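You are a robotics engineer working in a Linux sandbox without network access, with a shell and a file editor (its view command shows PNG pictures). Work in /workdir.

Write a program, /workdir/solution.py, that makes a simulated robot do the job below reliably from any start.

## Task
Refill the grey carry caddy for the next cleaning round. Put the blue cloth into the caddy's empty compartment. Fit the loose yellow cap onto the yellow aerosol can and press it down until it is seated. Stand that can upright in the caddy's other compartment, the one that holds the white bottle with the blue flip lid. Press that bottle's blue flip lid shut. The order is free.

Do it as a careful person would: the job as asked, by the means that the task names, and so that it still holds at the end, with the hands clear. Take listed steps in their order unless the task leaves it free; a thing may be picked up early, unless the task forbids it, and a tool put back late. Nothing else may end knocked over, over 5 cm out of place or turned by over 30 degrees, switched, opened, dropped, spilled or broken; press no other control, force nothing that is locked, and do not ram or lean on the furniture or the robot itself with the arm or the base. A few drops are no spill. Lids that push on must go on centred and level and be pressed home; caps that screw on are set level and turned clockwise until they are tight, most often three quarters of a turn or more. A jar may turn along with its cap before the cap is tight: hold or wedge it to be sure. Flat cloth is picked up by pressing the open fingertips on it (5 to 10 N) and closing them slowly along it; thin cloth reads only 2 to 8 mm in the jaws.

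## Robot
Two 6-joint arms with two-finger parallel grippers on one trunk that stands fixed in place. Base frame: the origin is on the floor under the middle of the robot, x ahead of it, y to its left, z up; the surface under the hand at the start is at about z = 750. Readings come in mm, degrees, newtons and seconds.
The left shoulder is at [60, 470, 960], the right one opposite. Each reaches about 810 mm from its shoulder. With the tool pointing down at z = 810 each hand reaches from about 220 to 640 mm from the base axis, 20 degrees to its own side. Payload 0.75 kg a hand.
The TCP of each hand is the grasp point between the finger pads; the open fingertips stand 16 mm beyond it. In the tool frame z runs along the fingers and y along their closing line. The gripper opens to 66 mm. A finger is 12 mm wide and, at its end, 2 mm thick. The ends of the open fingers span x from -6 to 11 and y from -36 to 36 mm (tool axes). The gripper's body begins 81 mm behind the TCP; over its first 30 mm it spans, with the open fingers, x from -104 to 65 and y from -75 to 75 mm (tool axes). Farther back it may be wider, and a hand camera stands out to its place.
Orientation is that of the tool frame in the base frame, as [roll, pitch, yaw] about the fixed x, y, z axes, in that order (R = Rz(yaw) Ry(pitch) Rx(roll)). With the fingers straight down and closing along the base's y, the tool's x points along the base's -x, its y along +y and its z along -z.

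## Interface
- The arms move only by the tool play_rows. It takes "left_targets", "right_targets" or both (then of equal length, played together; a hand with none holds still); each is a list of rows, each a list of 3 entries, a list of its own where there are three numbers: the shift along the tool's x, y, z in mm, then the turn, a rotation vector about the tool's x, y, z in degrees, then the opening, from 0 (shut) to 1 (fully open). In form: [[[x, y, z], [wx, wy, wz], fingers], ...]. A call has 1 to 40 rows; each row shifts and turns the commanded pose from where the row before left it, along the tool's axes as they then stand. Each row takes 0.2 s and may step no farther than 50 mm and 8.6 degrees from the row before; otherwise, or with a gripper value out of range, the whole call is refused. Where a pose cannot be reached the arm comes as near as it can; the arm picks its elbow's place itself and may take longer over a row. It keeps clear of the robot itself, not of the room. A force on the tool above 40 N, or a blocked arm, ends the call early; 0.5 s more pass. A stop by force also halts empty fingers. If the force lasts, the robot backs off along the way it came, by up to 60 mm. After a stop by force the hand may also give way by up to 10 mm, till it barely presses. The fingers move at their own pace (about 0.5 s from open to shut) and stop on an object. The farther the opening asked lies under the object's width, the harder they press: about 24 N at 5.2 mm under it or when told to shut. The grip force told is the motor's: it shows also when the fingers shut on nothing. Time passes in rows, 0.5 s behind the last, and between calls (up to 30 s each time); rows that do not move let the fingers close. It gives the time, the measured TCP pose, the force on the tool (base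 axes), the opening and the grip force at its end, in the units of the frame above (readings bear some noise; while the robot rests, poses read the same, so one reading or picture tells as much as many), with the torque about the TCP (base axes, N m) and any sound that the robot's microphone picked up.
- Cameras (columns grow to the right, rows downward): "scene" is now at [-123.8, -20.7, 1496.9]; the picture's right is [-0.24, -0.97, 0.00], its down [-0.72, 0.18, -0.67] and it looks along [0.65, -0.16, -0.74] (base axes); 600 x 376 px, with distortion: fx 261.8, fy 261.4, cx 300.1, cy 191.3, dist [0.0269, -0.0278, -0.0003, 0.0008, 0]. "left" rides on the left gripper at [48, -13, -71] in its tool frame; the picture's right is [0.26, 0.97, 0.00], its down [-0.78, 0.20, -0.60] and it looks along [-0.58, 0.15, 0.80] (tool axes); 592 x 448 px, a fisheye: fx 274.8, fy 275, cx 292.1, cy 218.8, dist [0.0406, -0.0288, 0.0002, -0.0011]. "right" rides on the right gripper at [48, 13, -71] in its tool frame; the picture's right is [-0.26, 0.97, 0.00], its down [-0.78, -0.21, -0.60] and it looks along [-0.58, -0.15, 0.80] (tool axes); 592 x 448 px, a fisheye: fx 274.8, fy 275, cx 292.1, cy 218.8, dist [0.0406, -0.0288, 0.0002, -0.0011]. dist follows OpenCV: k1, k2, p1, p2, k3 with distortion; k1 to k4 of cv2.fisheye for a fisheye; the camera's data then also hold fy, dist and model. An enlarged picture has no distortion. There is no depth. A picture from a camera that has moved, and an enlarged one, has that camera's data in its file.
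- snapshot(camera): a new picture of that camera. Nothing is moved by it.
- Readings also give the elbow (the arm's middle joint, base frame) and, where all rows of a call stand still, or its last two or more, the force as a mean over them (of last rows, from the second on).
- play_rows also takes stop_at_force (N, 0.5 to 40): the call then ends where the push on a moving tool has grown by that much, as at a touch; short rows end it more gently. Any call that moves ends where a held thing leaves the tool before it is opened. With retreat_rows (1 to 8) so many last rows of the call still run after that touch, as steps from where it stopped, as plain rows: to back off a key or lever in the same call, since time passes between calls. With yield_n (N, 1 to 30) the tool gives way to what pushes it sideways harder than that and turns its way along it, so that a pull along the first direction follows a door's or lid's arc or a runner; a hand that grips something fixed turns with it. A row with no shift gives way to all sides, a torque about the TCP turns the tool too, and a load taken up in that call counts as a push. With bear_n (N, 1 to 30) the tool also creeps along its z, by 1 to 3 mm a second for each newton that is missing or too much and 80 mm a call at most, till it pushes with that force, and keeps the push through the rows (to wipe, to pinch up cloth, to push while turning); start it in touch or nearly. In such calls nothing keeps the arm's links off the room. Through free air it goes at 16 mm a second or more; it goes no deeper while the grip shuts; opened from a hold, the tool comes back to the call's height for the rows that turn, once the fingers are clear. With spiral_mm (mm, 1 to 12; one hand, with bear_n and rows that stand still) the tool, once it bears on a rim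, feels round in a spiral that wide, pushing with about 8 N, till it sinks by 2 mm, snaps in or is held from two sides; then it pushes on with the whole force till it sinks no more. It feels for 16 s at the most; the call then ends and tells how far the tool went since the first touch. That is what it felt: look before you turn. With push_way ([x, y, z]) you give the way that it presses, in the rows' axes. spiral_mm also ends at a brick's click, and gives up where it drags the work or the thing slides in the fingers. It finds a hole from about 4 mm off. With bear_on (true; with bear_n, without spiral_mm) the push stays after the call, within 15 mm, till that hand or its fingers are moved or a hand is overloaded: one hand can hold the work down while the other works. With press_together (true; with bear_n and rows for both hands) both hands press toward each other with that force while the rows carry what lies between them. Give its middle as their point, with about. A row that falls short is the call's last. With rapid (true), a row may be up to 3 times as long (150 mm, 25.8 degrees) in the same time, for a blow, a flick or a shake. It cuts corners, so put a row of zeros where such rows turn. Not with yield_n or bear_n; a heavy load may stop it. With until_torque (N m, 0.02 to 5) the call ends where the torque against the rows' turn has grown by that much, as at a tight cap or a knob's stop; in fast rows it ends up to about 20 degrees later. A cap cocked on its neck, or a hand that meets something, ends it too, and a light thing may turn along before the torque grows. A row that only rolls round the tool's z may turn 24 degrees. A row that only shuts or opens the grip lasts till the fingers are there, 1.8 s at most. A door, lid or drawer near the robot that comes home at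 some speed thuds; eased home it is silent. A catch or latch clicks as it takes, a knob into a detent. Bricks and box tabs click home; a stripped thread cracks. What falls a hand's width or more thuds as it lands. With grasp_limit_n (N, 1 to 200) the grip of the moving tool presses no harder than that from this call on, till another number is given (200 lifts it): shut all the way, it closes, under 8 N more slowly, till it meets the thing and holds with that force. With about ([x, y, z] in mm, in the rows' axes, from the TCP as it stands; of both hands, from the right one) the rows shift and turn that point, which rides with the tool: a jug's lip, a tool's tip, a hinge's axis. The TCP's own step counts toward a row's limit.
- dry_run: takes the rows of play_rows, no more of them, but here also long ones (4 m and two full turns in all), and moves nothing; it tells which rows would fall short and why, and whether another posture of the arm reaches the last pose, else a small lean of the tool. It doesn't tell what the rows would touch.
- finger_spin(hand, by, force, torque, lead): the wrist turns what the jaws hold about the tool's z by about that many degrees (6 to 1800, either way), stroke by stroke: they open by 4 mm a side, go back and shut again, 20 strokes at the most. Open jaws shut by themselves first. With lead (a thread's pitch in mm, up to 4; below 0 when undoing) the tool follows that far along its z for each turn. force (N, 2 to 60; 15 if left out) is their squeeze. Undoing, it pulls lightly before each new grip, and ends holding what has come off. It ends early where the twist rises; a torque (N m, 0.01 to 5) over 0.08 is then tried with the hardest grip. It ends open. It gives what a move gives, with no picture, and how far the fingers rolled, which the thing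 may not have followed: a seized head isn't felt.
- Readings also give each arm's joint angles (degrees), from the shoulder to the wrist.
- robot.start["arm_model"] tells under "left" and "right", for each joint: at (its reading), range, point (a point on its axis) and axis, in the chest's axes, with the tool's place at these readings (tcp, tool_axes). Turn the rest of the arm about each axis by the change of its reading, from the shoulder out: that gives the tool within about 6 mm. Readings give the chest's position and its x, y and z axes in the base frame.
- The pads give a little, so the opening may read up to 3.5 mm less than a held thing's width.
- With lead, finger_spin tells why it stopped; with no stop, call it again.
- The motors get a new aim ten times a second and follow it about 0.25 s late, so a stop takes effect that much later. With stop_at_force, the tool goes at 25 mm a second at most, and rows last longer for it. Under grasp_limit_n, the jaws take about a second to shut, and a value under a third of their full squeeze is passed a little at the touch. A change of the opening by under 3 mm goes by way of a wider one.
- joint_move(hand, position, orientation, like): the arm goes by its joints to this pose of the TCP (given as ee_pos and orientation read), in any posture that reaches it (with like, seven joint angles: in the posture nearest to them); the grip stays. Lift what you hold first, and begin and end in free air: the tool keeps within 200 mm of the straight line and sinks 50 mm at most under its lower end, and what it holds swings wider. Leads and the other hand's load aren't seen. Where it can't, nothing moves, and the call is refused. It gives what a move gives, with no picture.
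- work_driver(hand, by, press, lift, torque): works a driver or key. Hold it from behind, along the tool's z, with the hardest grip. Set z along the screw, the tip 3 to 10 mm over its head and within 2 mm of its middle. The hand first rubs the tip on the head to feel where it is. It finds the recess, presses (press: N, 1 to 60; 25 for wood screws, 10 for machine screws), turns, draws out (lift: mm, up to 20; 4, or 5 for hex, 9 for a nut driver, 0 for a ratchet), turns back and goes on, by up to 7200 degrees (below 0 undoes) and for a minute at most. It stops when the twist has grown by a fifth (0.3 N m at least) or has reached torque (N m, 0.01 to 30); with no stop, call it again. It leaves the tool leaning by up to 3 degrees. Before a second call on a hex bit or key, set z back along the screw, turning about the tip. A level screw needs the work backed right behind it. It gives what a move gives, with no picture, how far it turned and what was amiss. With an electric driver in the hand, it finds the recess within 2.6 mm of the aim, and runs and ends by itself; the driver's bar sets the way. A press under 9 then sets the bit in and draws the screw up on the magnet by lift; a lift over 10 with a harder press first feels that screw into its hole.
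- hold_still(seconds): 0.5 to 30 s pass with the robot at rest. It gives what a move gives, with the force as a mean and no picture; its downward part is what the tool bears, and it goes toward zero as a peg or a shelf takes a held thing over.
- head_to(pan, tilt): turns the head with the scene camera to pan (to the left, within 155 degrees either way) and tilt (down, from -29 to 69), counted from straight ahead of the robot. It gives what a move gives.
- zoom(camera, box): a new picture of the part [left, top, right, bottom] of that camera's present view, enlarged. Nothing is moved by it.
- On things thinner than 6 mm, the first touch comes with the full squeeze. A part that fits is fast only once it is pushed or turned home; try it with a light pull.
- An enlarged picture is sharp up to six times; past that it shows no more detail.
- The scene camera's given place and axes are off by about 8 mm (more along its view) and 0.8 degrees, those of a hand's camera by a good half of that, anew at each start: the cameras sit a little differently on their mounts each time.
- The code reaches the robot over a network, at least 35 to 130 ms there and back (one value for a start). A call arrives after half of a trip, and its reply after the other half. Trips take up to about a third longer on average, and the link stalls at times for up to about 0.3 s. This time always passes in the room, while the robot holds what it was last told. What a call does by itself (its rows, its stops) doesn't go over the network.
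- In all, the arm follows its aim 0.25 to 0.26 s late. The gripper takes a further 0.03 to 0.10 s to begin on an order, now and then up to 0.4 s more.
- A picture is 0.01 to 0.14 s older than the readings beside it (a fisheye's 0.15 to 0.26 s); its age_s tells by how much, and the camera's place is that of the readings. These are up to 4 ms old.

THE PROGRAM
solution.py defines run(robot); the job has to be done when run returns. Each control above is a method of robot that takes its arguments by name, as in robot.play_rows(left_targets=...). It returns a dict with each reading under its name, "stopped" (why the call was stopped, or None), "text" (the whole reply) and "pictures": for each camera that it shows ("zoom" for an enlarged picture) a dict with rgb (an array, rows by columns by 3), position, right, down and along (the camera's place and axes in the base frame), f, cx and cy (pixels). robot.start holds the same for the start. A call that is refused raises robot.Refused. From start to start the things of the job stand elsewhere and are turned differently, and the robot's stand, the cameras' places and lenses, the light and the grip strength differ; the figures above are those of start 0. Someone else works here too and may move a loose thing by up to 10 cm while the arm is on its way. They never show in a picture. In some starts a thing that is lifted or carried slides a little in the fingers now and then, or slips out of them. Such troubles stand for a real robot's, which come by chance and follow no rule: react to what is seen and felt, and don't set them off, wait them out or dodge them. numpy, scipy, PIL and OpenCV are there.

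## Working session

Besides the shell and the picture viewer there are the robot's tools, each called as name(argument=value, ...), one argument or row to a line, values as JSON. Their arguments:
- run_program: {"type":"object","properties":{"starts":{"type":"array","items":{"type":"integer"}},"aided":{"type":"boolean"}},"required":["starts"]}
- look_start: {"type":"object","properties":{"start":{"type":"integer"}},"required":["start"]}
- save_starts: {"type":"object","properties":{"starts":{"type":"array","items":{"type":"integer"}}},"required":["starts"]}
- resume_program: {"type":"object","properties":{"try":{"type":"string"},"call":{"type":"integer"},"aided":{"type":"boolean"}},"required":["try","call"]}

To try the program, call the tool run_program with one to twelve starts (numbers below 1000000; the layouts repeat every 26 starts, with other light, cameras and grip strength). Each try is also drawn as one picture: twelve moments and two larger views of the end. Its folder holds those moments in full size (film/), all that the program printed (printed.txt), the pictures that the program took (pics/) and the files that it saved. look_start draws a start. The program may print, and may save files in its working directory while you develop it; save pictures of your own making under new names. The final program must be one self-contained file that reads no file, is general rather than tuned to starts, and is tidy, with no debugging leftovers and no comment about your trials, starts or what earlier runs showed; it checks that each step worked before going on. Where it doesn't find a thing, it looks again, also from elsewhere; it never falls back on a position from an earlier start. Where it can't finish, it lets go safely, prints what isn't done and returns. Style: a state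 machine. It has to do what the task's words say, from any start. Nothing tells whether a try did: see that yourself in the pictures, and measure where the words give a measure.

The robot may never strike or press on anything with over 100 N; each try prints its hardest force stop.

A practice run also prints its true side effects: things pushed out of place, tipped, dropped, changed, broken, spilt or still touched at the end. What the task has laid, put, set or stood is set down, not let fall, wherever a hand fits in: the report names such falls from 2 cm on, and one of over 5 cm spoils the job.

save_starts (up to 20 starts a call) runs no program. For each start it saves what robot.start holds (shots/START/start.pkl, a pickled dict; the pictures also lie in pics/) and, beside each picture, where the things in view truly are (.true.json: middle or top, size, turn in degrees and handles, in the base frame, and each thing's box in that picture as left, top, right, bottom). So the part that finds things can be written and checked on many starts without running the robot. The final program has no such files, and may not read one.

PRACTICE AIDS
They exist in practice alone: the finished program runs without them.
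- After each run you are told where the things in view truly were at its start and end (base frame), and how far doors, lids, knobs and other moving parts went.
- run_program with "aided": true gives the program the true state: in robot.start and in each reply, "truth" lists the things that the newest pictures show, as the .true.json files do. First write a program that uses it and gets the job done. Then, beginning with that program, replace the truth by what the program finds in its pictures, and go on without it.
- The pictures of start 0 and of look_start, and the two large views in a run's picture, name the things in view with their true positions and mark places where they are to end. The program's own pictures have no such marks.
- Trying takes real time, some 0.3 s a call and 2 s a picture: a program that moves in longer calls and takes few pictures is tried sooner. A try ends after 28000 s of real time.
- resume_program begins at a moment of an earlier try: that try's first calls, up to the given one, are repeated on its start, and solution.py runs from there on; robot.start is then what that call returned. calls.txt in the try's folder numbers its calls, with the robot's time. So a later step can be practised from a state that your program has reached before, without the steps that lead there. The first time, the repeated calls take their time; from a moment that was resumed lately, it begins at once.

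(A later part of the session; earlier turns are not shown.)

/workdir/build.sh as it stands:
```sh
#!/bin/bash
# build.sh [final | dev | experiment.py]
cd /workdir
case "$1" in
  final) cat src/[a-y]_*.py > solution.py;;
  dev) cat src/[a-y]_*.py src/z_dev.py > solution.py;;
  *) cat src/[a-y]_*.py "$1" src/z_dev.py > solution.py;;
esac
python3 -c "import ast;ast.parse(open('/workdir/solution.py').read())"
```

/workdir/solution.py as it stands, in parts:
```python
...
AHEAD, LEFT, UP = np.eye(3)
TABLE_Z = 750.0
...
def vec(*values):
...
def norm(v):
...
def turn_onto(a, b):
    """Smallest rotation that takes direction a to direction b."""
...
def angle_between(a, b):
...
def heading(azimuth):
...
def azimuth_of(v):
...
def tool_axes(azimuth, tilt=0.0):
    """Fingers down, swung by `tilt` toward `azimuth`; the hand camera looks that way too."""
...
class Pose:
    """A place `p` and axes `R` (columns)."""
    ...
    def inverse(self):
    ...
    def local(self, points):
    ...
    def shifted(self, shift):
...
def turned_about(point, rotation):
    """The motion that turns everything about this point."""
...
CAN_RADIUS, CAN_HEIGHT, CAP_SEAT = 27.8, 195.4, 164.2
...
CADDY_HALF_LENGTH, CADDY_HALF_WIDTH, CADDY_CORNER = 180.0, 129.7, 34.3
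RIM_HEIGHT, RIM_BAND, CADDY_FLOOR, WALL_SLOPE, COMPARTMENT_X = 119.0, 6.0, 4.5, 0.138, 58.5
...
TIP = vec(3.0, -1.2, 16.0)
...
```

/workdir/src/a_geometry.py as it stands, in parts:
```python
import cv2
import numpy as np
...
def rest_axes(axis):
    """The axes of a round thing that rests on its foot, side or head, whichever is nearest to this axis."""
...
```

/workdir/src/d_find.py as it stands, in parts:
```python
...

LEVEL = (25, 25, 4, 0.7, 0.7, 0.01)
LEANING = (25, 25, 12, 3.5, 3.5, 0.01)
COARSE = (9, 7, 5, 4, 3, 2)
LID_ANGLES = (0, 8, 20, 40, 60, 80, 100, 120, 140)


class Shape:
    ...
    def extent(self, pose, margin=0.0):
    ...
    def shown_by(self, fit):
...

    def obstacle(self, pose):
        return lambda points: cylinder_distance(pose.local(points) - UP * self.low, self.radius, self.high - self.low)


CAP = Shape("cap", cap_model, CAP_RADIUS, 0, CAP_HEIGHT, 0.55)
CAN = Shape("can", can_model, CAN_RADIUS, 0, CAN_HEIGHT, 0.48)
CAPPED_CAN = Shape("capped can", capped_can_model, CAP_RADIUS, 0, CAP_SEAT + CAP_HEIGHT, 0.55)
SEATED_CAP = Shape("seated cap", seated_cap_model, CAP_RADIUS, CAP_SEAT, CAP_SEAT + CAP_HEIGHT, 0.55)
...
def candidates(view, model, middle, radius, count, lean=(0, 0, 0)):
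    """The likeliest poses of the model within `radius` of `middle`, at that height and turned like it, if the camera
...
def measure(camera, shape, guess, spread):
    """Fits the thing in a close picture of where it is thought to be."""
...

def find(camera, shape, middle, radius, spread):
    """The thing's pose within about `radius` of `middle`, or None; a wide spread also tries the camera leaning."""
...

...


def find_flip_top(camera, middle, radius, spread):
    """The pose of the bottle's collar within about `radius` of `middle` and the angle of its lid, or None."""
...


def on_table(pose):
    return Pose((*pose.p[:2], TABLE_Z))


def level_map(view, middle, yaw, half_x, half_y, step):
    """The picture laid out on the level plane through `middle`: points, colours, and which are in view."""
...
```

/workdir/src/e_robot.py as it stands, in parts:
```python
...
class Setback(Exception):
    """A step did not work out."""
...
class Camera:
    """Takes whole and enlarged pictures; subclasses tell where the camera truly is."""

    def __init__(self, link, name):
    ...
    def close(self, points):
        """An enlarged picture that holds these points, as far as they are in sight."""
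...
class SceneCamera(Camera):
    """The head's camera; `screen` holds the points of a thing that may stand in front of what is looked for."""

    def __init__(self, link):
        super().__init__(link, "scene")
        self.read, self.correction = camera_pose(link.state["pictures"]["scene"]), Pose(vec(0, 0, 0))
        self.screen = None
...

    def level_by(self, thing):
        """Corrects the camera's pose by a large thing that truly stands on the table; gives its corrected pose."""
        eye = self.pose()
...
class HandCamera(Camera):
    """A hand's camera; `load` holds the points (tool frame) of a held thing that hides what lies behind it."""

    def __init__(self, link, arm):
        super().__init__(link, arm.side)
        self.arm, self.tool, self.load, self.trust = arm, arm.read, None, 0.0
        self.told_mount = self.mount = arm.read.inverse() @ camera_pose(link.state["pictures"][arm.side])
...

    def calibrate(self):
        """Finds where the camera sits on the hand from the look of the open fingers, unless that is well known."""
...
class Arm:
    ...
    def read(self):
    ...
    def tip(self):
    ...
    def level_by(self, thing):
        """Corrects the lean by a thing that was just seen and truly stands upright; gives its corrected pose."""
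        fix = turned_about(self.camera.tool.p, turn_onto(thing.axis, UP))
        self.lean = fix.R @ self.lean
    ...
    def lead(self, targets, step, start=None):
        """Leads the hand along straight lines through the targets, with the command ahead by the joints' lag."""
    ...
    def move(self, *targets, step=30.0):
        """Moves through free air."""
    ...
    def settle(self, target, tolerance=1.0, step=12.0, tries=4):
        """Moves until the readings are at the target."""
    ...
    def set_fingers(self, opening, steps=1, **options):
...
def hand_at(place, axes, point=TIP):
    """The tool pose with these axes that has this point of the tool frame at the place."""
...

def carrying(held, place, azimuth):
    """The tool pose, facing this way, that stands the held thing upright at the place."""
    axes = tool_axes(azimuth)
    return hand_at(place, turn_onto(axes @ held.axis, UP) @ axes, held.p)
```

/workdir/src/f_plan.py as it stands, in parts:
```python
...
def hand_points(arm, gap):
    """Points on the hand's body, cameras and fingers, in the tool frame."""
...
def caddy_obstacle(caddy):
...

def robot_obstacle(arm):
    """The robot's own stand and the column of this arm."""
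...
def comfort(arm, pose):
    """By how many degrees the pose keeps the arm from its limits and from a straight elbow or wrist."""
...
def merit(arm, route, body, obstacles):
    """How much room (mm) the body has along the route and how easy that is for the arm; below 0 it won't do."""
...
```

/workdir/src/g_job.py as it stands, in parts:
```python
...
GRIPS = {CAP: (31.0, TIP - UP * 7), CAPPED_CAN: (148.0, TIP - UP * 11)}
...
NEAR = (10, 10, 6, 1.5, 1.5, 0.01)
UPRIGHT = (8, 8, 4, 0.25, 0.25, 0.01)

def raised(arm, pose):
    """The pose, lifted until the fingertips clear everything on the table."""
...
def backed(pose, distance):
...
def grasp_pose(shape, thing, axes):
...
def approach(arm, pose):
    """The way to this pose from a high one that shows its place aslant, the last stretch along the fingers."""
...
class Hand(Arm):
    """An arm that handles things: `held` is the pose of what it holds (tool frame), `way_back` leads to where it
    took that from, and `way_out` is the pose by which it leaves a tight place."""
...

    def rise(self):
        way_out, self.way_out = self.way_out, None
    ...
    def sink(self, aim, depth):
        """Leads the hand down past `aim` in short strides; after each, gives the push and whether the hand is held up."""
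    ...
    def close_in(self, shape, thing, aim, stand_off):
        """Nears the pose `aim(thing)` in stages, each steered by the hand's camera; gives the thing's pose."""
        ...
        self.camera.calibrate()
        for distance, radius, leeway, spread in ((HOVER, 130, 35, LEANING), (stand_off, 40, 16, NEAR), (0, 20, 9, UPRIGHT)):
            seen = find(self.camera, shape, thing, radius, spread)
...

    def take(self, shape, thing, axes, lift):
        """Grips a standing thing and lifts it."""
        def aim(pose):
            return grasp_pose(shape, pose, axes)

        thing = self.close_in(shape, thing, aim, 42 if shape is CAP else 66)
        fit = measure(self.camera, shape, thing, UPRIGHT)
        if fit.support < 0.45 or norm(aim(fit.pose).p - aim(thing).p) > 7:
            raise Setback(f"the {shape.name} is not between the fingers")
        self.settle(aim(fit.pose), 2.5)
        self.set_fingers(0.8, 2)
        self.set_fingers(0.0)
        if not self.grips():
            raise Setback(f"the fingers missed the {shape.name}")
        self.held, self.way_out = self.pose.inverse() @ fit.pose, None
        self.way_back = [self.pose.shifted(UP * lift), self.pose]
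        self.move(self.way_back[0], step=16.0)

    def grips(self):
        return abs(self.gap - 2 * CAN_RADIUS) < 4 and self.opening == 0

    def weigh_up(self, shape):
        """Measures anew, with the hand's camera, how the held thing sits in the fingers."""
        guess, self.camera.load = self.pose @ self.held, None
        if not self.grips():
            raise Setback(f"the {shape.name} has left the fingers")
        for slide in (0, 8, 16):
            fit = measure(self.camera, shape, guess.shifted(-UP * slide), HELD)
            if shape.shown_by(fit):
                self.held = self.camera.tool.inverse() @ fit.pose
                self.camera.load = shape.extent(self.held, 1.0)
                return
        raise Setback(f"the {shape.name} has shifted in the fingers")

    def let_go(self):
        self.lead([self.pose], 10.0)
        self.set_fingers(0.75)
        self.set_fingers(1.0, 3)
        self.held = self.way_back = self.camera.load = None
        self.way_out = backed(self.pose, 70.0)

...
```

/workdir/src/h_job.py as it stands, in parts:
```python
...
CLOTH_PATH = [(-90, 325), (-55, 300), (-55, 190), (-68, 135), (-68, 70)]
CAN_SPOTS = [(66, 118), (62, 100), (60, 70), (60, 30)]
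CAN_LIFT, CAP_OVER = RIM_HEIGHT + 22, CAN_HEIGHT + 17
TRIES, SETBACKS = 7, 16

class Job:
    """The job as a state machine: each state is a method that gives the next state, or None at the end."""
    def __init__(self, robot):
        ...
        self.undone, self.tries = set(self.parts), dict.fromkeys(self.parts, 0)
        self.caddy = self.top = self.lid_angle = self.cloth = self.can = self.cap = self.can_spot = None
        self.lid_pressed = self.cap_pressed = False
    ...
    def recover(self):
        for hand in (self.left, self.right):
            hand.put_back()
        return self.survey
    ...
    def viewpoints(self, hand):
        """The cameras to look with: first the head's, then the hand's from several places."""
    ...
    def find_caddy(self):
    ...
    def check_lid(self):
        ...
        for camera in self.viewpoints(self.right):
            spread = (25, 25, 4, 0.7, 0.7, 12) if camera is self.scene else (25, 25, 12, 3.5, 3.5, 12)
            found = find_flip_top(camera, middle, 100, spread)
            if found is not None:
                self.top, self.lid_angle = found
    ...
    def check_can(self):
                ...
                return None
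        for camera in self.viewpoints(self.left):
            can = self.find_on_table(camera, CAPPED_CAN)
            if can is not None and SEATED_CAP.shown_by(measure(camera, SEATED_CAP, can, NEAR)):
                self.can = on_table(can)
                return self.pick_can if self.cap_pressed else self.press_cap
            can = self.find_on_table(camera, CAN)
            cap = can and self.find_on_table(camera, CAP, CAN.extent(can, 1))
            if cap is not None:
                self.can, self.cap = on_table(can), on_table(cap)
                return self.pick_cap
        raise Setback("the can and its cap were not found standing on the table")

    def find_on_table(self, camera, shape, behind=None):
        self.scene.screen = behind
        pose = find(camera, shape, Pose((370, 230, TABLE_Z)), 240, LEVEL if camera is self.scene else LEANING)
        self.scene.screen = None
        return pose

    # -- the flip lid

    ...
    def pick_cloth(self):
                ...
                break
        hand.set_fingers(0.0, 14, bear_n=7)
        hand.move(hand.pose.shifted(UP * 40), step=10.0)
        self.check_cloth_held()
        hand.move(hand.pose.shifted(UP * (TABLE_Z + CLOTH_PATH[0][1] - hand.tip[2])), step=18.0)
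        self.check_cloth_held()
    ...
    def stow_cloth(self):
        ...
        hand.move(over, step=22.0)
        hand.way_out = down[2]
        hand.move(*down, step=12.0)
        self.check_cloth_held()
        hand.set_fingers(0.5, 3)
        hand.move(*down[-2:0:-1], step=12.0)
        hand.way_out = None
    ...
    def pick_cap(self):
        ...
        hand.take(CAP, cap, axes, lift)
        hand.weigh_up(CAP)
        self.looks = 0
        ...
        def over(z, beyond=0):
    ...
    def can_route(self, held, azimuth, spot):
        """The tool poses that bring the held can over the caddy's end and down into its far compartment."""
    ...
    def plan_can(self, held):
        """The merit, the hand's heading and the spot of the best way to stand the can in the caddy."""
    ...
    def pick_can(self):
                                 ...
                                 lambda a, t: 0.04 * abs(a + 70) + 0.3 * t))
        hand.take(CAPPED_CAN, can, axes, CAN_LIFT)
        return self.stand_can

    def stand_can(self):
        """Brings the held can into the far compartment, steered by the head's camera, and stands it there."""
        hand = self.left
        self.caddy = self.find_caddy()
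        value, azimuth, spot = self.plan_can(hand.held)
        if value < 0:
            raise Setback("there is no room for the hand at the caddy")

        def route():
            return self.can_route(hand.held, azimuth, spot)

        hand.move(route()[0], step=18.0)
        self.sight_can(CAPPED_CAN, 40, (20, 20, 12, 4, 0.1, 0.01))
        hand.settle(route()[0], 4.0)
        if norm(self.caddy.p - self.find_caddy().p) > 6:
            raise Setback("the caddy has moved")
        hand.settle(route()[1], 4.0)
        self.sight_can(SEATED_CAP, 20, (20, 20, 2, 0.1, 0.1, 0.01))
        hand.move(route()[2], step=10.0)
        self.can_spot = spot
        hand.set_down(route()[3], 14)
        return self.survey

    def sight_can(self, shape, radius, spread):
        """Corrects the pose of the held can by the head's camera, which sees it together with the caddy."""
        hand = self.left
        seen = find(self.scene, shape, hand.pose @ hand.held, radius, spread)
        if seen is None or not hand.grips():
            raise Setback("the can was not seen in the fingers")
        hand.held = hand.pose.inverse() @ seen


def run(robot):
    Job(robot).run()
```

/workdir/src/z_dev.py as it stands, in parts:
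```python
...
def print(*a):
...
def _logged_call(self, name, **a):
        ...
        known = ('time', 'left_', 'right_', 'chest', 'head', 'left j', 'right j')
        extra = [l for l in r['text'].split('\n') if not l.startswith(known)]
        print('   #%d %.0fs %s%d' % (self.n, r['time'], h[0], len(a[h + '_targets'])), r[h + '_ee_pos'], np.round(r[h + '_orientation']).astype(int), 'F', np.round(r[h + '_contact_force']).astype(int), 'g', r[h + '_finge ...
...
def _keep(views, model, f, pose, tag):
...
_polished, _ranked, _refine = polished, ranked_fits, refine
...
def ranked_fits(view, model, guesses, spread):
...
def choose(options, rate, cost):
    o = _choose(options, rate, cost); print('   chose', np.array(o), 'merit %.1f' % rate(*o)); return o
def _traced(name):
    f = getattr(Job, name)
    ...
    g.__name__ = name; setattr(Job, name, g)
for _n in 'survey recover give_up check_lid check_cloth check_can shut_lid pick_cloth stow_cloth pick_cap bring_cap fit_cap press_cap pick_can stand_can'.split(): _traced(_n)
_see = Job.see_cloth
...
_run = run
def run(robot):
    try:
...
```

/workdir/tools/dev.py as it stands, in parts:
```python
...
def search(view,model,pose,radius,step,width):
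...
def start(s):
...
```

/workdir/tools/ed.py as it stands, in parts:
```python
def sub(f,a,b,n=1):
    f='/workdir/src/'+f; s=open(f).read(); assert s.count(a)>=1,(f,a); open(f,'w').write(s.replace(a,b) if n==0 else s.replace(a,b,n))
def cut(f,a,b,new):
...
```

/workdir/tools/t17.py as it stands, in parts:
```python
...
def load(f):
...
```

View /workdir/start0/pics/000_scene.png

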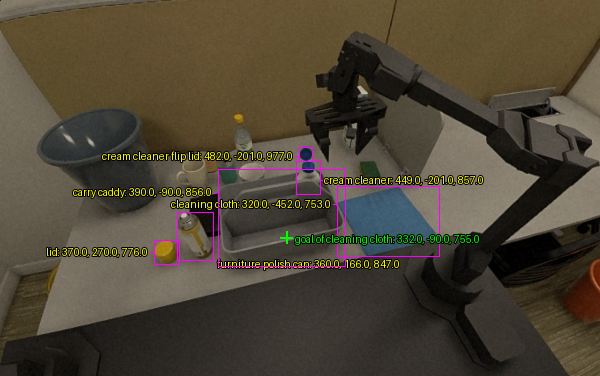

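```bash
cd /workdir && python3 - <<'E'
import sys; sys.path.insert(0,'tools')
from ed import sub,cut
f='d_find.py'
sub(f,'''LEVEL = (25, 25, 4, 0.7, 0.7, 0.01)
LEANING = (25, 25, 12, 3.5, 3.5, 0.01)
''','''LEVEL = (25, 25, 4, 0.7, 0.7, 10)
LEANING = (25, 25, 12, 3.5, 3.5, 10)
''')
sub(f,'''LID_ANGLES = (0, 8, 20, 40, 60, 80, 100, 120, 140)
''','''LID_ANGLES = (0, 8, 20, 40, 60, 80, 100, 120, 140)
STANDING, FALLEN = [UP], [-UP] + [heading(azimuth) for azimuth in range(0, 360, 15)]
''')
sub(f,'''    def obstacle(self, pose):''','''    def resting(self, place, axis):
        """The pose in which it rests on the table with its middle over the place and its axis nearest to this one."""
        axes = rest_axes(axis)
        height = self.high / 2 if abs(axes[2, 2]) > 0.5 else self.radius
        return Pose(vec(*place[:2], TABLE_Z + height) - axes[:, 2] * self.high / 2, axes)

    def middle(self, pose):
        return pose.place(UP * self.high / 2)

    def obstacle(self, pose):''')
cut(f,'def find(camera','def find_flip_top','''def search(camera, shape, middles, radius, spread):
    """The thing's best fit within about `radius` of one of these poses, or None."""
    def worth(fit):
        return fit.support - (angle_between(fit.pose.axis, rest_axes(fit.pose.axis)[:, 2]) / 25) ** 2

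    wide = camera.close(np.concatenate([shape.extent(middle, radius) for middle in middles]))
    guesses = [guess for middle in middles
               for guess in candidates(wide, shape.model, middle, radius, max(8 // len(middles), 1))]
    if spread is LEANING and len(middles) == 1:
        for azimuth in range(0, 360, 60):
            guesses += candidates(wide, shape.model, middles[0], radius, 2, heading(azimuth) * 6)
    fits = []
    for rough in sorted(ranked_fits(wide, shape.model, guesses, spread), key=worth, reverse=True)[:3]:
        if rough.support > 0.6 * shape.support and all(worth(fit) < shape.support + 0.12 for fit in fits):
            fits += filter(shape.shown_by, [measure(camera, shape, rough.pose, spread)])
    return max(fits, key=worth, default=None)


def find(camera, shape, middle, radius, spread):
    """The thing's pose within about `radius` of `middle`, or None."""
    fit = search(camera, shape, [middle], radius, spread)
    return fit and fit.pose


def search_table(camera, shape, axes, place=(370, 230), radius=240):
    """The fit of a thing that rests on the table, left of the caddy, with its axis along one of these; or None.

    Only a thing that is in plain view is taken to have fallen over."""
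    fit = search(camera, shape, [shape.resting(place, axis) for axis in axes], radius, camera.spread)
    return fit if fit and (axes is STANDING or (fit.visible > 0.7 and fit.support > shape.support + 0.07)) else None


def find_can(camera):
    """The can's shape, capped or bare, and its pose; or None."""
    for axes in (STANDING, FALLEN):
        for shape in (CAPPED_CAN, CAN):
            fit = search_table(camera, shape, axes)
            if fit and (shape is CAN or SEATED_CAP.shown_by(measure(camera, SEATED_CAP, fit.pose, NEAR))):
                return shape, camera.on_table(shape, fit.pose)
    return None


def find_cap(camera):
    """The loose cap's pose, or None; its outline is much the same whichever way up it is, so all are compared."""
    standing = search_table(camera, CAP, STANDING)
    anyhow = standing or search_table(camera, CAP, FALLEN)
    fallen = anyhow and search_table(camera, CAP, FALLEN, CAP.middle(anyhow.pose), 24)
    fit = max(filter(None, (standing, fallen)), key=lambda fit: fit.support, default=None)
    return fit and camera.on_table(CAP, fit.pose)


''')
cut(f,'def on_table(pose):','def level_map','')
sub(f,'''COARSE = (9''','''NEAR = (10, 10, 6, 1.5, 1.5, 4)
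TIGHT = (8, 8, 4, 0.25, 0.25, 3)
HELD = (6, 6, 8, 4, 4, 4)
COARSE = (9''')

f='e_robot.py'
sub(f,'''    """Takes whole and enlarged pictures; subclasses tell where the camera truly is."""
''','''    """Takes whole and enlarged pictures; subclasses tell where the camera truly is, and how surely (`spread`)."""
''')
sub(f,'''what is looked for."""

    def __init__(self, link):''','''what is looked for."""

    spread = LEVEL

    def __init__(self, link):''')
sub(f,'''    def level_by(self, thing):
        """Corrects the camera's pose''','''    def on_table(self, shape, pose):
        return shape.resting(shape.middle(pose), pose.axis)

    def level_by(self, thing):
        """Corrects the camera's pose''')
sub(f,'''what lies behind it."""

    def __init__(self, link, arm):''','''what lies behind it."""

    spread = LEANING

    def __init__(self, link, arm):''')
sub(f,'''    def calibrate(self):''','''    def on_table(self, shape, pose):
        pose = self.arm.level_by(pose)
        return shape.resting(shape.middle(pose), pose.axis)

    def calibrate(self):''')
sub(f,'''        """Corrects the lean by a thing that was just seen and truly stands upright; gives its corrected pose."""
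        fix = turned_about(self.camera.tool.p, turn_onto(thing.axis, UP))''','''        """Corrects the lean by a thing that was just seen and truly rests level; gives its corrected pose."""
        fix = turned_about(self.camera.tool.p, turn_onto(thing.axis, rest_axes(thing.axis)[:, 2]))''')
cut(f,'def carrying(held',None,'''def carrying(held, place, azimuth):
    """The tool pose, facing this way, that stands the held thing upright at the place."""
    axes = tool_axes(azimuth)
    return hand_at(place, turn_onto(axes @ held.axis, UP) @ axes, held.p)


def hovering(shape, held, axes, place):
    """The tool pose with these axes at which the held thing's lower end is over the place and just down to it."""
    pose = hand_at(place, axes, held.place(UP * shape.radius))
    return pose.shifted(UP * (place[2] - shape.extent(pose @ held)[:, 2].min()))
''')

f='g_job.py'
cut(f,'GRIPS = ','def raised','''GRIPS = {CAP: (31.0, TIP - UP * 7), CAN: (148.0, TIP - UP * 11), CAPPED_CAN: (148.0, TIP - UP * 11)}
HOVER, STRIDE = 115.0, 2.5


''')
cut(f,'    """An arm that handles things','    def rise','''    """An arm that handles things: `shape` is what it holds and `held` the pose of that (tool frame), `way_down` leads
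    to where it can be set down if things go wrong, and `way_out` is the pose by which it leaves a tight place."""

    def __init__(self, link, side):
        super().__init__(link, side)
        self.shape = self.held = self.way_down = self.way_out = self.sighted = None

''')
sub(f,'(0, 20, 9, UPRIGHT)','(0, 20, 9, TIGHT)')
cut(f,'    def take(self',None,'''    def take(self, shape, thing, axes, lift):
        """Grips a thing that rests on the table and lifts it; gives the pose that it had there."""
        def aim(pose):
            return grasp_pose(shape, pose, axes)

        thing = self.close_in(shape, thing, aim, 42 if shape is CAP else 66)
        fit = measure(self.camera, shape, thing, TIGHT)
        if fit.support < 0.35 or norm(aim(fit.pose).p - aim(thing).p) > 7:
            raise Setback(f"the {shape.name} is not between the fingers")
        self.settle(aim(fit.pose), 2.5)
        self.set_fingers(0.8, 2)
        self.set_fingers(0.0)
        if not self.grips():
            self.set_fingers(1.0)
            raise Setback(f"the fingers missed the {shape.name}")
        self.shape, self.held, self.way_out = shape, self.pose.inverse() @ fit.pose, None
        self.way_down = [self.pose.shifted(UP * lift), self.pose]
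        self.move(self.way_down[0], step=16.0)
        return fit.pose

    def grips(self):
        return abs(self.gap - 2 * CAN_RADIUS) < 4 and self.opening == 0

    def slide(self):
        """How far the held thing has slid down in the fingers."""
        if self.shape is None:
            return 0.0
        height, point = GRIPS[self.shape]
        return max(self.held.local(point)[2] - height, 0.0)

    def weigh_up(self, leeway=np.inf):
        """Measures anew, with the hand's camera, how the held thing sits in the fingers."""
        shape, guess, self.camera.load = self.shape, self.pose @ self.held, None
        if not self.grips():
            raise Setback(f"the {shape.name} has left the fingers")
        view = self.camera.close(shape.extent(guess, 20))
        slides = np.arange(0, max(shape.high - GRIPS[shape][0] - self.slide(), 1), 8)
        fit = max((polished(view, shape.model, guess.shifted(-guess.axis * slide), HELD) for slide in slides),
                  key=lambda fit: fit.support)
        self.held = self.camera.tool.inverse() @ fit.pose
        if fit.support < (CAP.support if shape is CAP else 0.35) or self.slide() > leeway:
            raise Setback(f"the {shape.name} has shifted in the fingers")
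        self.camera.load = shape.extent(self.held, 1.0)

    def let_go(self):
        self.lead([self.pose], 10.0)
        self.set_fingers(0.75)
        self.set_fingers(1.0, 3)
        self.shape = self.held = self.way_down = self.camera.load = None
        self.way_out = backed(self.pose, 70.0)

    def set_down(self, pose, margin):
        """Lowers the held thing until it rests, within `margin` of this pose of the hand, and lets go."""
        above = pose.shifted(UP * (margin + self.slide()))
        self.move(above, step=8.0)
        if not any(stalled or push > 20 for push, stalled in self.sink(above, above.p[2] - pose.p[2] + margin + 15)):
            raise Setback("nothing was felt under the held thing")
        self.let_go()

    def put_down(self):
        """Frees the hand: what it still holds is set down at the end of its way down."""
        if self.way_down is not None and self.gap > 1:
            high, low = self.way_down
            high = high.shifted(UP * self.slide())
            self.move(self.pose.shifted(UP * max(high.p[2] - self.pose.p[2], 0)), high, step=15.0)
            self.set_down(low, 25)
        self.shape = self.held = self.way_down = self.camera.load = None
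''')

f='h_job.py'
sub(f,'hand.put_back','hand.put_down',0)
sub(f,"self.cloth = self.can = self.cap = self.can_spot = None","self.cloth = None\n        self.can_shape = self.can = self.cap = self.can_spot = None")
sub(f,'''            spread = (25, 25, 4, 0.7, 0.7, 12) if camera is self.scene else (25, 25, 12, 3.5, 3.5, 12)
            found = find_flip_top(camera, middle, 100, spread)
''','''            found = find_flip_top(camera, middle, 100, camera.spread)
''')
cut(f,'''        for camera in self.viewpoints(self.left):''','    # -- the flip lid','''        for camera in self.viewpoints(self.left):
            found = find_can(camera)
            if found is None:
                continue
            self.can_shape, self.can = found
            if self.can.axis[2] < 0.5:
                return self.right_can
            if self.can_shape is CAPPED_CAN:
                return self.pick_can if self.cap_pressed else self.press_cap
            self.scene.screen = CAN.extent(self.can, 1)
            self.cap = find_cap(camera)
            self.scene.screen = None
            if self.cap is not None:
                return self.right_cap if self.cap.axis[2] < 0.5 else self.pick_cap
        raise Setback("the can and its cap were not found on the table")

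''')
sub(f,'''        hand.set_fingers(0.0, 14, bear_n=7)
''','''        hand.set_fingers(0.0, 14, bear_n=7)
        hand.way_down = [hand.pose.shifted(UP * (TABLE_Z + CLOTH_PATH[0][1] - hand.tip[2])), hand.pose.shifted(UP * 10)]
''')
sub(f,'''        hand.move(hand.pose.shifted(UP * (TABLE_Z + CLOTH_PATH[0][1] - hand.tip[2])), step=18.0)''','''        hand.move(hand.way_down[0], step=18.0)''')
sub(f,'''        hand.way_out = down[2]
        hand.move(*down, step=12.0)''','''        hand.way_down, hand.way_out = None, down[2]
        hand.move(*down, step=12.0)''')
sub(f,'hand.weigh_up(CAP)','hand.weigh_up()',0)
sub(f,'''        hand.take(CAPPED_CAN, can, axes, CAN_LIFT)
''','''        hand.take(CAPPED_CAN, can, axes, CAN_LIFT)
        hand.weigh_up(CAN_SLIDE)
''')
sub(f,'CAN_LIFT, CAP_OVER = RIM_HEIGHT + 22, CAN_HEIGHT + 17','CAN_LIFT, CAN_SLIDE, CAP_OVER = RIM_HEIGHT + 26, 10.0, CAN_HEIGHT + 17')
cut(f,'    def stand_can(self):','def run(robot)','''    def stand_can(self):
        """Brings the held can into the far compartment, steered by the head's camera, and stands it there."""
        hand, held = self.left, self.left.held
        self.caddy = self.find_caddy()
        value, azimuth, spot = self.plan_can(held)
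        if value < 0:
            raise Setback("there is no room for the hand at the caddy")

        def route():
            return self.can_route(held, azimuth, spot)

        hand.move(route()[0], step=18.0)
        held = self.sight_can(CAPPED_CAN, held, 40, (20, 20, 12, 4, 0.1, 0.01))
        hand.settle(route()[0], 4.0)
        if norm(self.caddy.p - self.find_caddy().p) > 6:
            raise Setback("the caddy has moved")
        hand.settle(route()[1], 4.0)
        self.can_spot, hand.way_down = spot, route()[1::2]
        held = self.sight_can(SEATED_CAP, held, 20, (20, 20, 2, 0.1, 0.1, 0.01))
        hand.move(route()[2], step=10.0)
        hand.weigh_up()
        hand.set_down(route()[3], 14)
        return self.survey

    def sight_can(self, shape, held, radius, spread):
        """The held can's pose (tool frame) as the head's camera, which also sees the caddy, has it."""
        hand = self.left
        hand.weigh_up(CAN_SLIDE)
        seen = find(self.scene, shape, hand.pose @ held, radius, spread)
        if seen is None:
            raise Setback("the can was not seen in the fingers")
        return hand.pose.inverse() @ seen

    # -- things that have fallen over

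    def right_can(self):
        return self.turn_up(self.can_shape, self.can, [])

    def right_cap(self):
        return self.turn_up(CAP, self.cap, [CAN.obstacle(self.can)])

    def turn_up(self, shape, thing, obstacles):
        """Turns a fallen thing a quarter turn toward upright and sets it down where it was."""
        hand, body = self.left, hand_points(self.left, 66)
        obstacles = obstacles + [caddy_obstacle(self.caddy), back_row_obstacle(self.caddy)]

        def arc_way(held, lying, azimuth, tilt, twist):
            place = vec(*lying.place(UP * shape.radius)[:2], shape.extent(lying)[:, 2].min() + TURN_LIFT)
            return place, [hovering(shape, held, tool_axes(azimuth + twist * share, tilt - np.sign(tilt) * 90 * share),
                                    place) for share in np.linspace(0, 1, 10)]

        def rate(azimuth, tilt, twist):
            grip = grasp_pose(shape, thing, tool_axes(azimuth, tilt))
            held = grip.inverse() @ thing
            _, way = arc_way(held, thing, azimuth, tilt, twist)
            if (way[-1] @ held).axis[2] < thing.axis[2] + 0.99 or shape.obstacle(held)(body).min() < 2:
                return -1
            leaving = [backed(way[-1], 70), raised(hand, backed(way[-1], 70))]
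            return min(merit(hand, approach(hand, grip) + way + leaving, body, obstacles + [table_obstacle]),
                       merit(hand, way, shape.extent(held), obstacles) + 8)

        choice = choose([(azimuth_of(thing.axis) + a, t, w) for a in range(0, 360, 20) for t in (-45, -30, -15, 15, 30, 45)
                         for w in range(-150, 151, 30)], rate, lambda a, t, w: 0.04 * abs(w))
        lying = hand.take(shape, thing, tool_axes(*choice[:2]), TURN_LIFT)
        place, way = arc_way(hand.held, lying, *choice)
        hand.move(*way, step=14.0)
        hand.way_down = [hand.pose, hand.pose.shifted(-UP * TURN_LIFT)]
        hand.weigh_up()
        axis = (hand.pose @ hand.held).axis
        hand.set_down(hovering(shape, hand.held, turn_onto(axis, rest_axes(axis)[:, 2]) @ hand.pose.R,
                               place - UP * TURN_LIFT), TURN_LIFT)
        return self.survey


''')
sub(f,'TRIES, SETBACKS = 7, 16','TURN_LIFT = 18.0\nTRIES, SETBACKS = 9, 16')
f='f_plan.py'
sub(f,'def robot_obstacle(arm):','''def back_row_obstacle(caddy):
    """The part of the table behind the caddy's depth, where other things stand."""
    return lambda points: np.maximum(caddy.p[0] + CADDY_HALF_WIDTH - points[:, 0], points[:, 2] - TABLE_Z - 260)


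def table_obstacle(points):
    return points[:, 2] - TABLE_Z


def robot_obstacle(arm):''')
sub('z_dev.py','press_cap pick_can','press_cap right_can right_cap pick_can')
sub('z_dev.py',"""if not l.startswith(known)]""","""if not l.startswith(known + ('stops so far',))]""")
sub('z_dev.py',"""def _traced(name):""","""_weigh = Hand.weigh_up
def _weigh2(self, *a):
    global polished
    keep, polished = polished, _polished
    fs = []
    def spy(view, model, guess, spread):
        f = _polished(view, model, guess, spread); fs.append((f, view, model, guess)); return f
    polished = spy
    try: _weigh(self, *a)
    finally:
        polished = keep
        if fs:
            f, view, model, guess = max(fs, key=lambda x: x[0].support); _keep([view], model, f, fs[0][3], 'close')
            print('      weigh slide %.1f' % self.slide(), ' '.join('%.2f' % x[0].support for x in fs))
Hand.weigh_up = _weigh2
def _traced(name):""")
E
./build.sh dev && python3 -m pyflakes solution.py | head; grep -n "on_table\|UPRIGHT\|way_back" src/*.py exp7.py| cut -c1-120
```

```text
src/d_find.py:126:                return shape, camera.on_table(shape, fit.pose)
src/d_find.py:136:    return fit and camera.on_table(CAP, fit.pose)
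src/e_robot.py:71:    def on_table(self, shape, pose):
src/e_robot.py:103:    def on_table(self, shape, pose):
exp7.py:14:        hand.opening = 1.0; hand.play(rows); hand.rebase(); hand.held = hand.way_back = hand.camera.load = No
python3.13: No module named pyflakes
```

```bash
cd /workdir && python3 - <<'E'
import sys; sys.path.insert(0,'tools')
from ed import sub,cut
f='h_job.py'
sub(f,'''        hand.way_down, hand.way_out = None, down[2]
''','''        hand.way_out = down[2]
''')
sub(f,'''        hand.set_fingers(0.5, 3)
''','''        hand.way_down = None
        hand.set_fingers(0.5, 3)
''')
sub('g_job.py','''            high, low = self.way_down
''','''            if self.shape is not None:
                with suppress(Setback):
                    self.weigh_up()
            high, low = self.way_down
''')
sub('a_geometry.py','import cv2','from contextlib import suppress\n\nimport cv2')
E
cat tools/t12.py | head -40
```

```text
# offline planner check over all layouts
exec(open('/workdir/tools/dev.py').read())
class Done(Exception): pass
d,T=start(0)
class Rb: start=d
_choose=choose
for s in map(int,sys.argv[1:]):
    _,T=start(s); J=Job(Rb()); J.caddy=Pose(T['caddy']); J.can=Pose(T['can']); J.cap=Pose(T['cap']); J.top=Pose(T['collar']); J.lid_angle=120
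    J.cloth=T['cloth']+level_grid(129,6); J.find_caddy=lambda: J.caddy
    out=[]
    def choose(o,r,c):
        x=_choose(o,r,c); out.append('%s m%.0f'%(np.round(x).astype(int),r(*x))); raise Done
    _p=J.plan_can; P={}
    def pc(h): P[round(angle_between(h.axis,-UP))]=r=_p(h); return r
    J.plan_can=pc; t=time.time()
    for f in (J.shut_lid,J.pick_cloth,J.stow_cloth,J.pick_cap,J.pick_can):
        try: f()
        except Done: pass
        except Setback as e: out.append('FAIL '+f.__name__)
    tilt=int(out[-1].split(']')[0].split()[-1]) if 'FAIL' not in out[-1] else 56
    m,az,spot=P[tilt]; held=grasp_pose(CAPPED_CAN,J.can,tool_axes(0,tilt)).inverse()@J.can; R=J.can_route(held,az,spot)
    room=min(caddy_obstacle(J.caddy)(p.place(hand_points(J.left,66))).min() for p in R)
    print(s,T['caddy'][:2],T['can'][:2],' | '.join(out),'|| m%.0f'%m,az,spot,'fold %.0f room %.0f'%(J.left.joints(R[1])[2],room),'%.1fs'%(time.time()-t))
```

```bash
cd /workdir && cat > tools/t19.py <<'E'
# offline planner check for fallen things
exec(open('/workdir/tools/dev.py').read())
class Done(Exception): pass
d,T=start(0)
class Rb: start=d
_choose=choose
J=Job(Rb())
def choose(o,r,c):
    x=_choose(o,r,c); raise Done('%s m%.0f'%(np.round(x).astype(int),r(*x)))
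J.caddy=Pose((415,-90,750))
for shape,name in ((CAP,'cap'),(CAPPED_CAN,'can')):
  for place in ((260,260),(380,230),(420,340)):
    out=[];t=time.time()
    for ax in [heading(a) for a in range(0,360,45)]+([-UP] if shape is CAP else []):
        try: J.turn_up(shape,shape.resting(place,ax),[])
        except Done as e: out.append(str(e))
        except Setback: out.append('FAIL')
    print(name,place,' | '.join(out),'%.0fs'%(time.time()-t),flush=True)
E
python3 tools/t19.py
```

```text
cap (260, 260) [   0  -30 -120] m29 | [225  45 150] m34 | [270  30 120] m20 | FAIL | FAIL | [-135  -15    0] m9 | [ 90  30 -30] m19 | [-45 -30 -90] m32 | [  20  -45 -150] m26 26s
cap (380, 230) FAIL | FAIL | [ 90 -45 -60] m40 | FAIL | [360  45  60] m40 | [-135  -30   30] m39 | [-90 -15   0] m6 | [-45 -15 -60] m17 | [ 60 -30 -30] m30 27s
cap (420, 340) FAIL | FAIL | [ 90 -45 -30] m40 | [135 -30 -60] m29 | [180 -30  90] m26 | [-135  -45   60] m40 | [-90 -30   0] m40 | FAIL | [ 80 -45   0] m30 26s
can (260, 260) [180  30   0] m5 | [225  30   0] m5 | [ 90 -15 -60] m30 | FAIL | FAIL | FAIL | [90 15  0] m29 | [-45 -15  60] m5 16s
can (380, 230) FAIL | [225  15 -30] m28 | [ 90 -45 -60] m36 | [315  15 150] m23 | [ 360   15 -150] m25 | [45 15 60] m36 | [-90 -15   0] m22 | FAIL 17s
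can (420, 340) FAIL | FAIL | [ 90 -45 -30] m36 | FAIL | FAIL | FAIL | [-90 -30   0] m36 | FAIL 17s
```

```bash
cd /workdir && python3 - <<'E'
import json,glob,numpy as np
rows={}
for s in range(26):
    try: T=json.load(open(f'shots/{s}/pics/000_scene.true.json'))['things']
    except Exception as e: continue
    cad=[t for t in T if t['name']=='carry caddy'][0]['centre']
    for t in T:
        if 'centre' in t: rows.setdefault(t['name'],[]).append((t['centre'][0]-cad[0],t['centre'][1]-cad[1],*t.get('size',[0,0,0]),t['centre'][0],t['centre'][1]))
for k,v in rows.items():
    v=np.array(v); print(k,len(v),'rel',v.min(0)[:2],v.max(0)[:2],'size',v[0,2:5],'abs',v.min(0)[5:],v.max(0)[5:])
E
python3 tools/mont.py view/a.png 2 800 runs/026_start60/film/$(ls runs/026_start60/film | head -1) runs/026_start67/film/$(ls runs/026_start67/film | tail -1); ls runs/026_start60/film
```

```text
cleaning cloth 26 rel [ -70. -362.] [ -70. -362.] size [0. 0. 0.] abs [ 320. -502.] [ 370. -402.]
furniture polish can 26 rel [-214.  207.] [ -6. 411.] size [ 57.  57. 195.] abs [226.  93.] [384. 321.]
cream cleaner flip lid 26 rel [  92. -111.] [  92. -111.] size [0. 0. 0.] abs [ 482. -251.] [ 532. -151.]
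cream cleaner 26 rel [  58. -111.] [  59. -110.] size [ 80.  46. 205.] abs [ 448. -250.] [ 498. -150.]
carry caddy 26 rel [0. 0.] [0. 0.] size [360. 260. 210.] abs [ 390. -140.] [440. -40.]
lid 16 rel [-20. 360.] [-20. 360.] size [57. 57. 52.] abs [370. 220.] [420. 320.]
spare bin bag 3 rel [118. 215.] [118. 215.] size [0. 0. 0.] abs [508.  75.] [508. 125.]
paper cup 1 rel [180.  60.] [180.  60.] size [ 90.  88. 112.] abs [570. -80.] [570. -80.]
00_0s.png
01_14s.png
02_27s.png
03_45s.png
04_65s.png
05_76s.png
06_97s.png
07_112s.png
08_135s.png
09_160s.png
10_181s.png
11_211s.png
```

View /workdir/runs/026_start67/film.png

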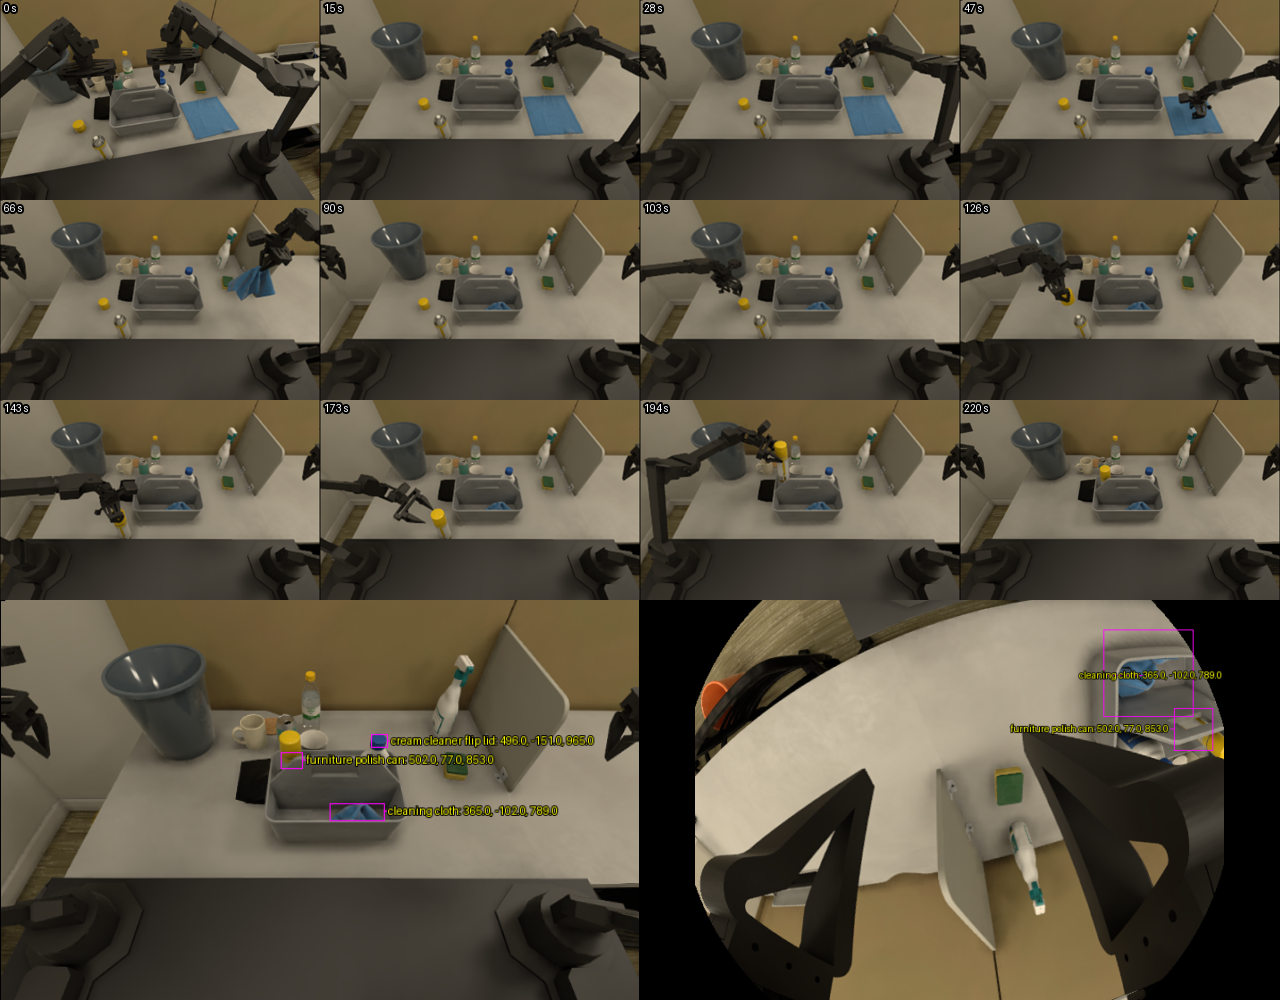

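```bash
cd /workdir && python3 - <<'E'
import json,glob,numpy as np
p=json.load(open(sorted(glob.glob('runs/026_start67/pics/*_scene.json'))[-1]))
R=np.array([p[k] for k in('right','down','along')]).T; o=np.array(p['position'])
def bp(u,v,z):
    u*=600/640; v=(v-600)*376/400; d=R@np.array([(u-p['cx'])/p['f'],(v-p['cy'])/p['f'],1]); return (o+d*(z-o[2])/d[2]).round()
print('bucket foot near',bp(188,759,750),'left',bp(160,745,750),'right',bp(215,742,750))
for z in (980,1020,1060): print('rim',z,bp(155,697,z),bp(103,675,z),bp(207,662,z),bp(155,646,z))
print('mug',bp(252,749,750),'table left edge',bp(70,870,750),bp(130,740,750))
E
python3 - <<'E'
exec(open('/workdir/tools/t19.py').read().split('for shape,name')[0])
hand=J.left; body=hand_points(hand,66)
for shape,place,az in ((CAP,(260,260),135),(CAP,(260,260),180),(CAP,(380,230),0),(CAP,(380,230),135),(CAPPED_CAN,(420,340),135),(CAPPED_CAN,(420,340),180),(CAPPED_CAN,(420,340),0),(CAPPED_CAN,(260,260),180)):
    thing=shape.resting(place,heading(az)); out=[]
    for a,t in ((az,-15),(az,-30),(az,-45),(az+180,15),(az+180,30),(az+180,45)):
        g=grasp_pose(shape,thing,tool_axes(a,t)); P=np.concatenate([p.place(body) for p in approach(hand,g)])
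        out.append('%d: c%s r%d b%d k%d'%(t,[int(comfort(hand,p)) for p in approach(hand,g)],robot_obstacle(hand)(P).min(),back_row_obstacle(J.caddy)(P).min(),caddy_obstacle(J.caddy)(P).min()))
    print(shape.name,place,az,' | '.join(out))
E
```

```text
bucket foot near [643. 445. 750.] left [713. 562. 750.] right [729. 372. 750.]
rim 980 [654. 464. 980.] [770. 660. 980.] [847. 361. 980.] [954. 562. 980.]
rim 1020 [ 593.  428. 1020.] [ 700.  608. 1020.] [ 771.  333. 1020.] [ 870.  518. 1020.]
rim 1060 [ 532.  392. 1060.] [ 630.  557. 1060.] [ 695.  304. 1060.] [ 785.  474. 1060.]
mug [692. 236. 750.] table left edge [235. 643. 750.] [740. 677. 750.]
cap (260, 260) 135 -15: c[-13, -11, -10] r9 b204 k146 | -30: c[-11, -6, -55] r-18 b250 k164 | -45: c[-9, -18, -56] r-60 b257 k173 | 15: c[7, 17, 0] r8 b219 k118 | 30: c[-12, 0, -56] r0 b246 k153 | 45: c[-26, -17, -57] r-35 b258 k174
cap (260, 260) 180 -15: c[37, 23, 11] r24 b204 k110 | -30: c[34, 15, 14] r0 b269 k122 | -45: c[26, 12, 12] r0 b281 k135 | 15: c[34, 23, 11] r1 b215 k109 | 30: c[32, 15, 14] r0 b253 k120 | 45: c[28, 11, 0] r0 b281 k135
cap (380, 230) 0 -15: c[23, 27, 31] r169 b-7 k65 | -30: c[4, 10, 22] r193 b-56 k66 | -45: c[-26, -25, 12] r201 b-107 k66 | 15: c[-7, 13, 12] r157 b36 k63 | 30: c[-25, 11, 8] r198 b-6 k63 | 45: c[-26, -19, 7] r201 b-55 k64
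cap (380, 230) 135 -15: c[-5, -1, 0] r94 b87 k90 | -30: c[0, 6, -5] r69 b130 k107 | -45: c[17, -14, -41] r33 b137 k123 | 15: c[41, 29, 10] r118 b99 k87 | 30: c[26, 6, -6] r102 b126 k105 | 45: c[12, -10, -40] r47 b138 k124
capped can (420, 340) 135 -15: c[16, 29, 8] r109 b74 k225 | -30: c[34, 15, 6] r83 b113 k240 | -45: c[23, 5, -4] r43 b120 k256 | 15: c[38, 30, 9] r124 b83 k214 | 30: c[26, 17, 6] r106 b109 k238 | 45: c[20, 6, -3] r69 b121 k255
capped can (420, 340) 180 -15: c[9, 21, 6] r76 b84 k173 | -30: c[26, 13, 3] r42 b142 k173 | -45: c[21, 1, -15] r14 b153 k174 | 15: c[33, 29, 7] r120 b89 k176 | 30: c[19, 14, 2] r90 b126 k176 | 45: c[11, 2, -15] r40 b153 k176
capped can (420, 340) 0 -15: c[19, 21, 27] r242 b-60 k176 | -30: c[-3, -2, 17] r264 b-91 k176 | -45: c[-30, -25, 5] r273 b-148 k177 | 15: c[-25, 0, -1] r223 b-33 k173 | 30: c[-25, 0, -2] r263 b-73 k173 | 45: c[-30, -25, -2] r273 b-115 k173
capped can (260, 260) 180 -15: c[42, 20, 10] r1 b238 k129 | -30: c[32, 14, 12] r0 b302 k143 | -45: c[27, 13, 11] r0 b313 k158 | 15: c[32, 20, 10] r0 b249 k125 | 30: c[33, 14, 12] r0 b286 k140 | 45: c[28, 13, -1] r0 b313 k157
```

```bash
cd /workdir && python3 - <<'E'
import sys; sys.path.insert(0,'tools')
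from ed import sub,cut
f='h_job.py'
cut(f,'    def turn_up(self','def run(robot)','''    def turn_up(self, shape, thing, obstacles):
        """Turns a fallen thing a quarter turn toward upright and sets it down where it was.

        Where the arm cannot do that, it lays the thing crosswise instead, from where it can."""
        hand, body = self.left, hand_points(self.left, 66)
        obstacles = obstacles + [caddy_obstacle(self.caddy), back_row_obstacle(self.caddy)]

        def turning(held, lying, azimuth, tilt, twist):
            place = vec(*lying.place(UP * shape.radius)[:2], shape.extent(lying)[:, 2].min() + TURN_LIFT)
            axes = [tool_axes(azimuth + twist * s, tilt - np.sign(tilt) * 90 * s) for s in np.linspace(0, 1, 10)]
            return [hovering(shape, held, each, place) for each in axes], place - UP * TURN_LIFT

        def rate(azimuth, tilt, twist):
            grip = grasp_pose(shape, thing, tool_axes(azimuth, tilt))
            held = grip.inverse() @ thing
            way, _ = turning(held, thing, azimuth, tilt, twist)
            before, after = thing.axis, (way[-1] @ held).axis
            helps = after[2] > before[2] + 0.9 if tilt else abs(after[1]) > 0.95 > abs(before[1])
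            if not helps or shape.obstacle(held)(body).min() < 2:
                return -1
            route = approach(hand, grip) + way + [backed(way[-1], 70), raised(hand, backed(way[-1], 70))]
            return min(merit(hand, route, body, obstacles + [table_obstacle]),
                       merit(hand, way, shape.extent(held), obstacles) + 8)

        azimuths = azimuth_of(thing.axis) + np.arange(0, 360, 30 if thing.axis[2] < -0.5 else 180)
        choice = choose([(a, t, w) for a in azimuths for t in range(-45, 46, 15) for w in range(-150, 151, 30)], rate,
                        lambda a, t, w: 0.04 * abs(w) + (0 if t else 30))
        lying = hand.take(shape, thing, tool_axes(*choice[:2]), TURN_LIFT)
        way, place = turning(hand.held, lying, *choice)
        hand.move(*way, step=14.0)
        hand.way_down = [hand.pose, hand.pose.shifted(-UP * TURN_LIFT)]
        hand.weigh_up(CAN_SLIDE)
        axis = (hand.pose @ hand.held).axis
        hand.set_down(hovering(shape, hand.held, turn_onto(axis, rest_axes(axis)[:, 2]) @ hand.pose.R, place), TURN_LIFT)
        return self.survey


''')
sub('f_plan.py','''    """The part of the table behind the caddy's depth, where other things stand."""
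    return lambda points: np.maximum(caddy.p[0] + CADDY_HALF_WIDTH - points[:, 0], points[:, 2] - TABLE_Z - 260)''','''    """The part of the table behind the caddy, where other things stand."""
    return lambda points: np.maximum(caddy.p[0] + CADDY_HALF_WIDTH + 40 - points[:, 0], points[:, 2] - TABLE_Z - 280)''')
E
python3 tools/t19.py; ./build.sh dev
```

```text
cap (260, 260) [   0  -30 -150] m31 | [225  45 150] m34 | [270  30 120] m20 | [315   0 -30] m42 | [180   0  90] m42 | [45  0 30] m42 | [ 90  30 -30] m19 | [-45 -30 -90] m32 | [  30  -45 -150] m24 12s
cap (380, 230) [180   0  90] m42 | [ 45 -30 -30] m35 | [ 90 -45 -60] m40 | [315   0 -30] m42 | [360  45  60] m40 | [-135  -30   30] m39 | [-90 -15 -30] m17 | [-45 -15 -60] m17 | [ 60 -45 -30] m30 12s
cap (420, 340) [ 0  0 90] m42 | [ 45 -15   0] m12 | [ 90 -45 -30] m40 | [135 -30 -60] m29 | [180 -30  90] m26 | [-135  -45   30] m40 | [-90 -30   0] m40 | [-45 -15 -60] m19 | [-120  -45    0] m30 12s
can (260, 260) [180  30   0] m5 | [225  30   0] m5 | [ 90 -15 -60] m30 | FAIL | [360   0 -90] m5 | FAIL | [90 15  0] m29 | [-45 -15  60] m5 5s
can (380, 230) [ 0  0 90] m37 | [ 45 -15 -30] m36 | [ 90 -45 -60] m36 | [315  15 150] m27 | [360  15  90] m36 | [45 15 30] m36 | [-90 -15   0] m22 | [-45   0 120] m37 5s
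can (420, 340) [ 0  0 90] m37 | [225  15   0] m15 | [ 90 -45 -30] m36 | [135 -15 -90] m29 | [ 360   15 -150] m17 | [-135  -45   60] m36 | [-90 -30   0] m36 | [-45   0 -30] m37 5s
```

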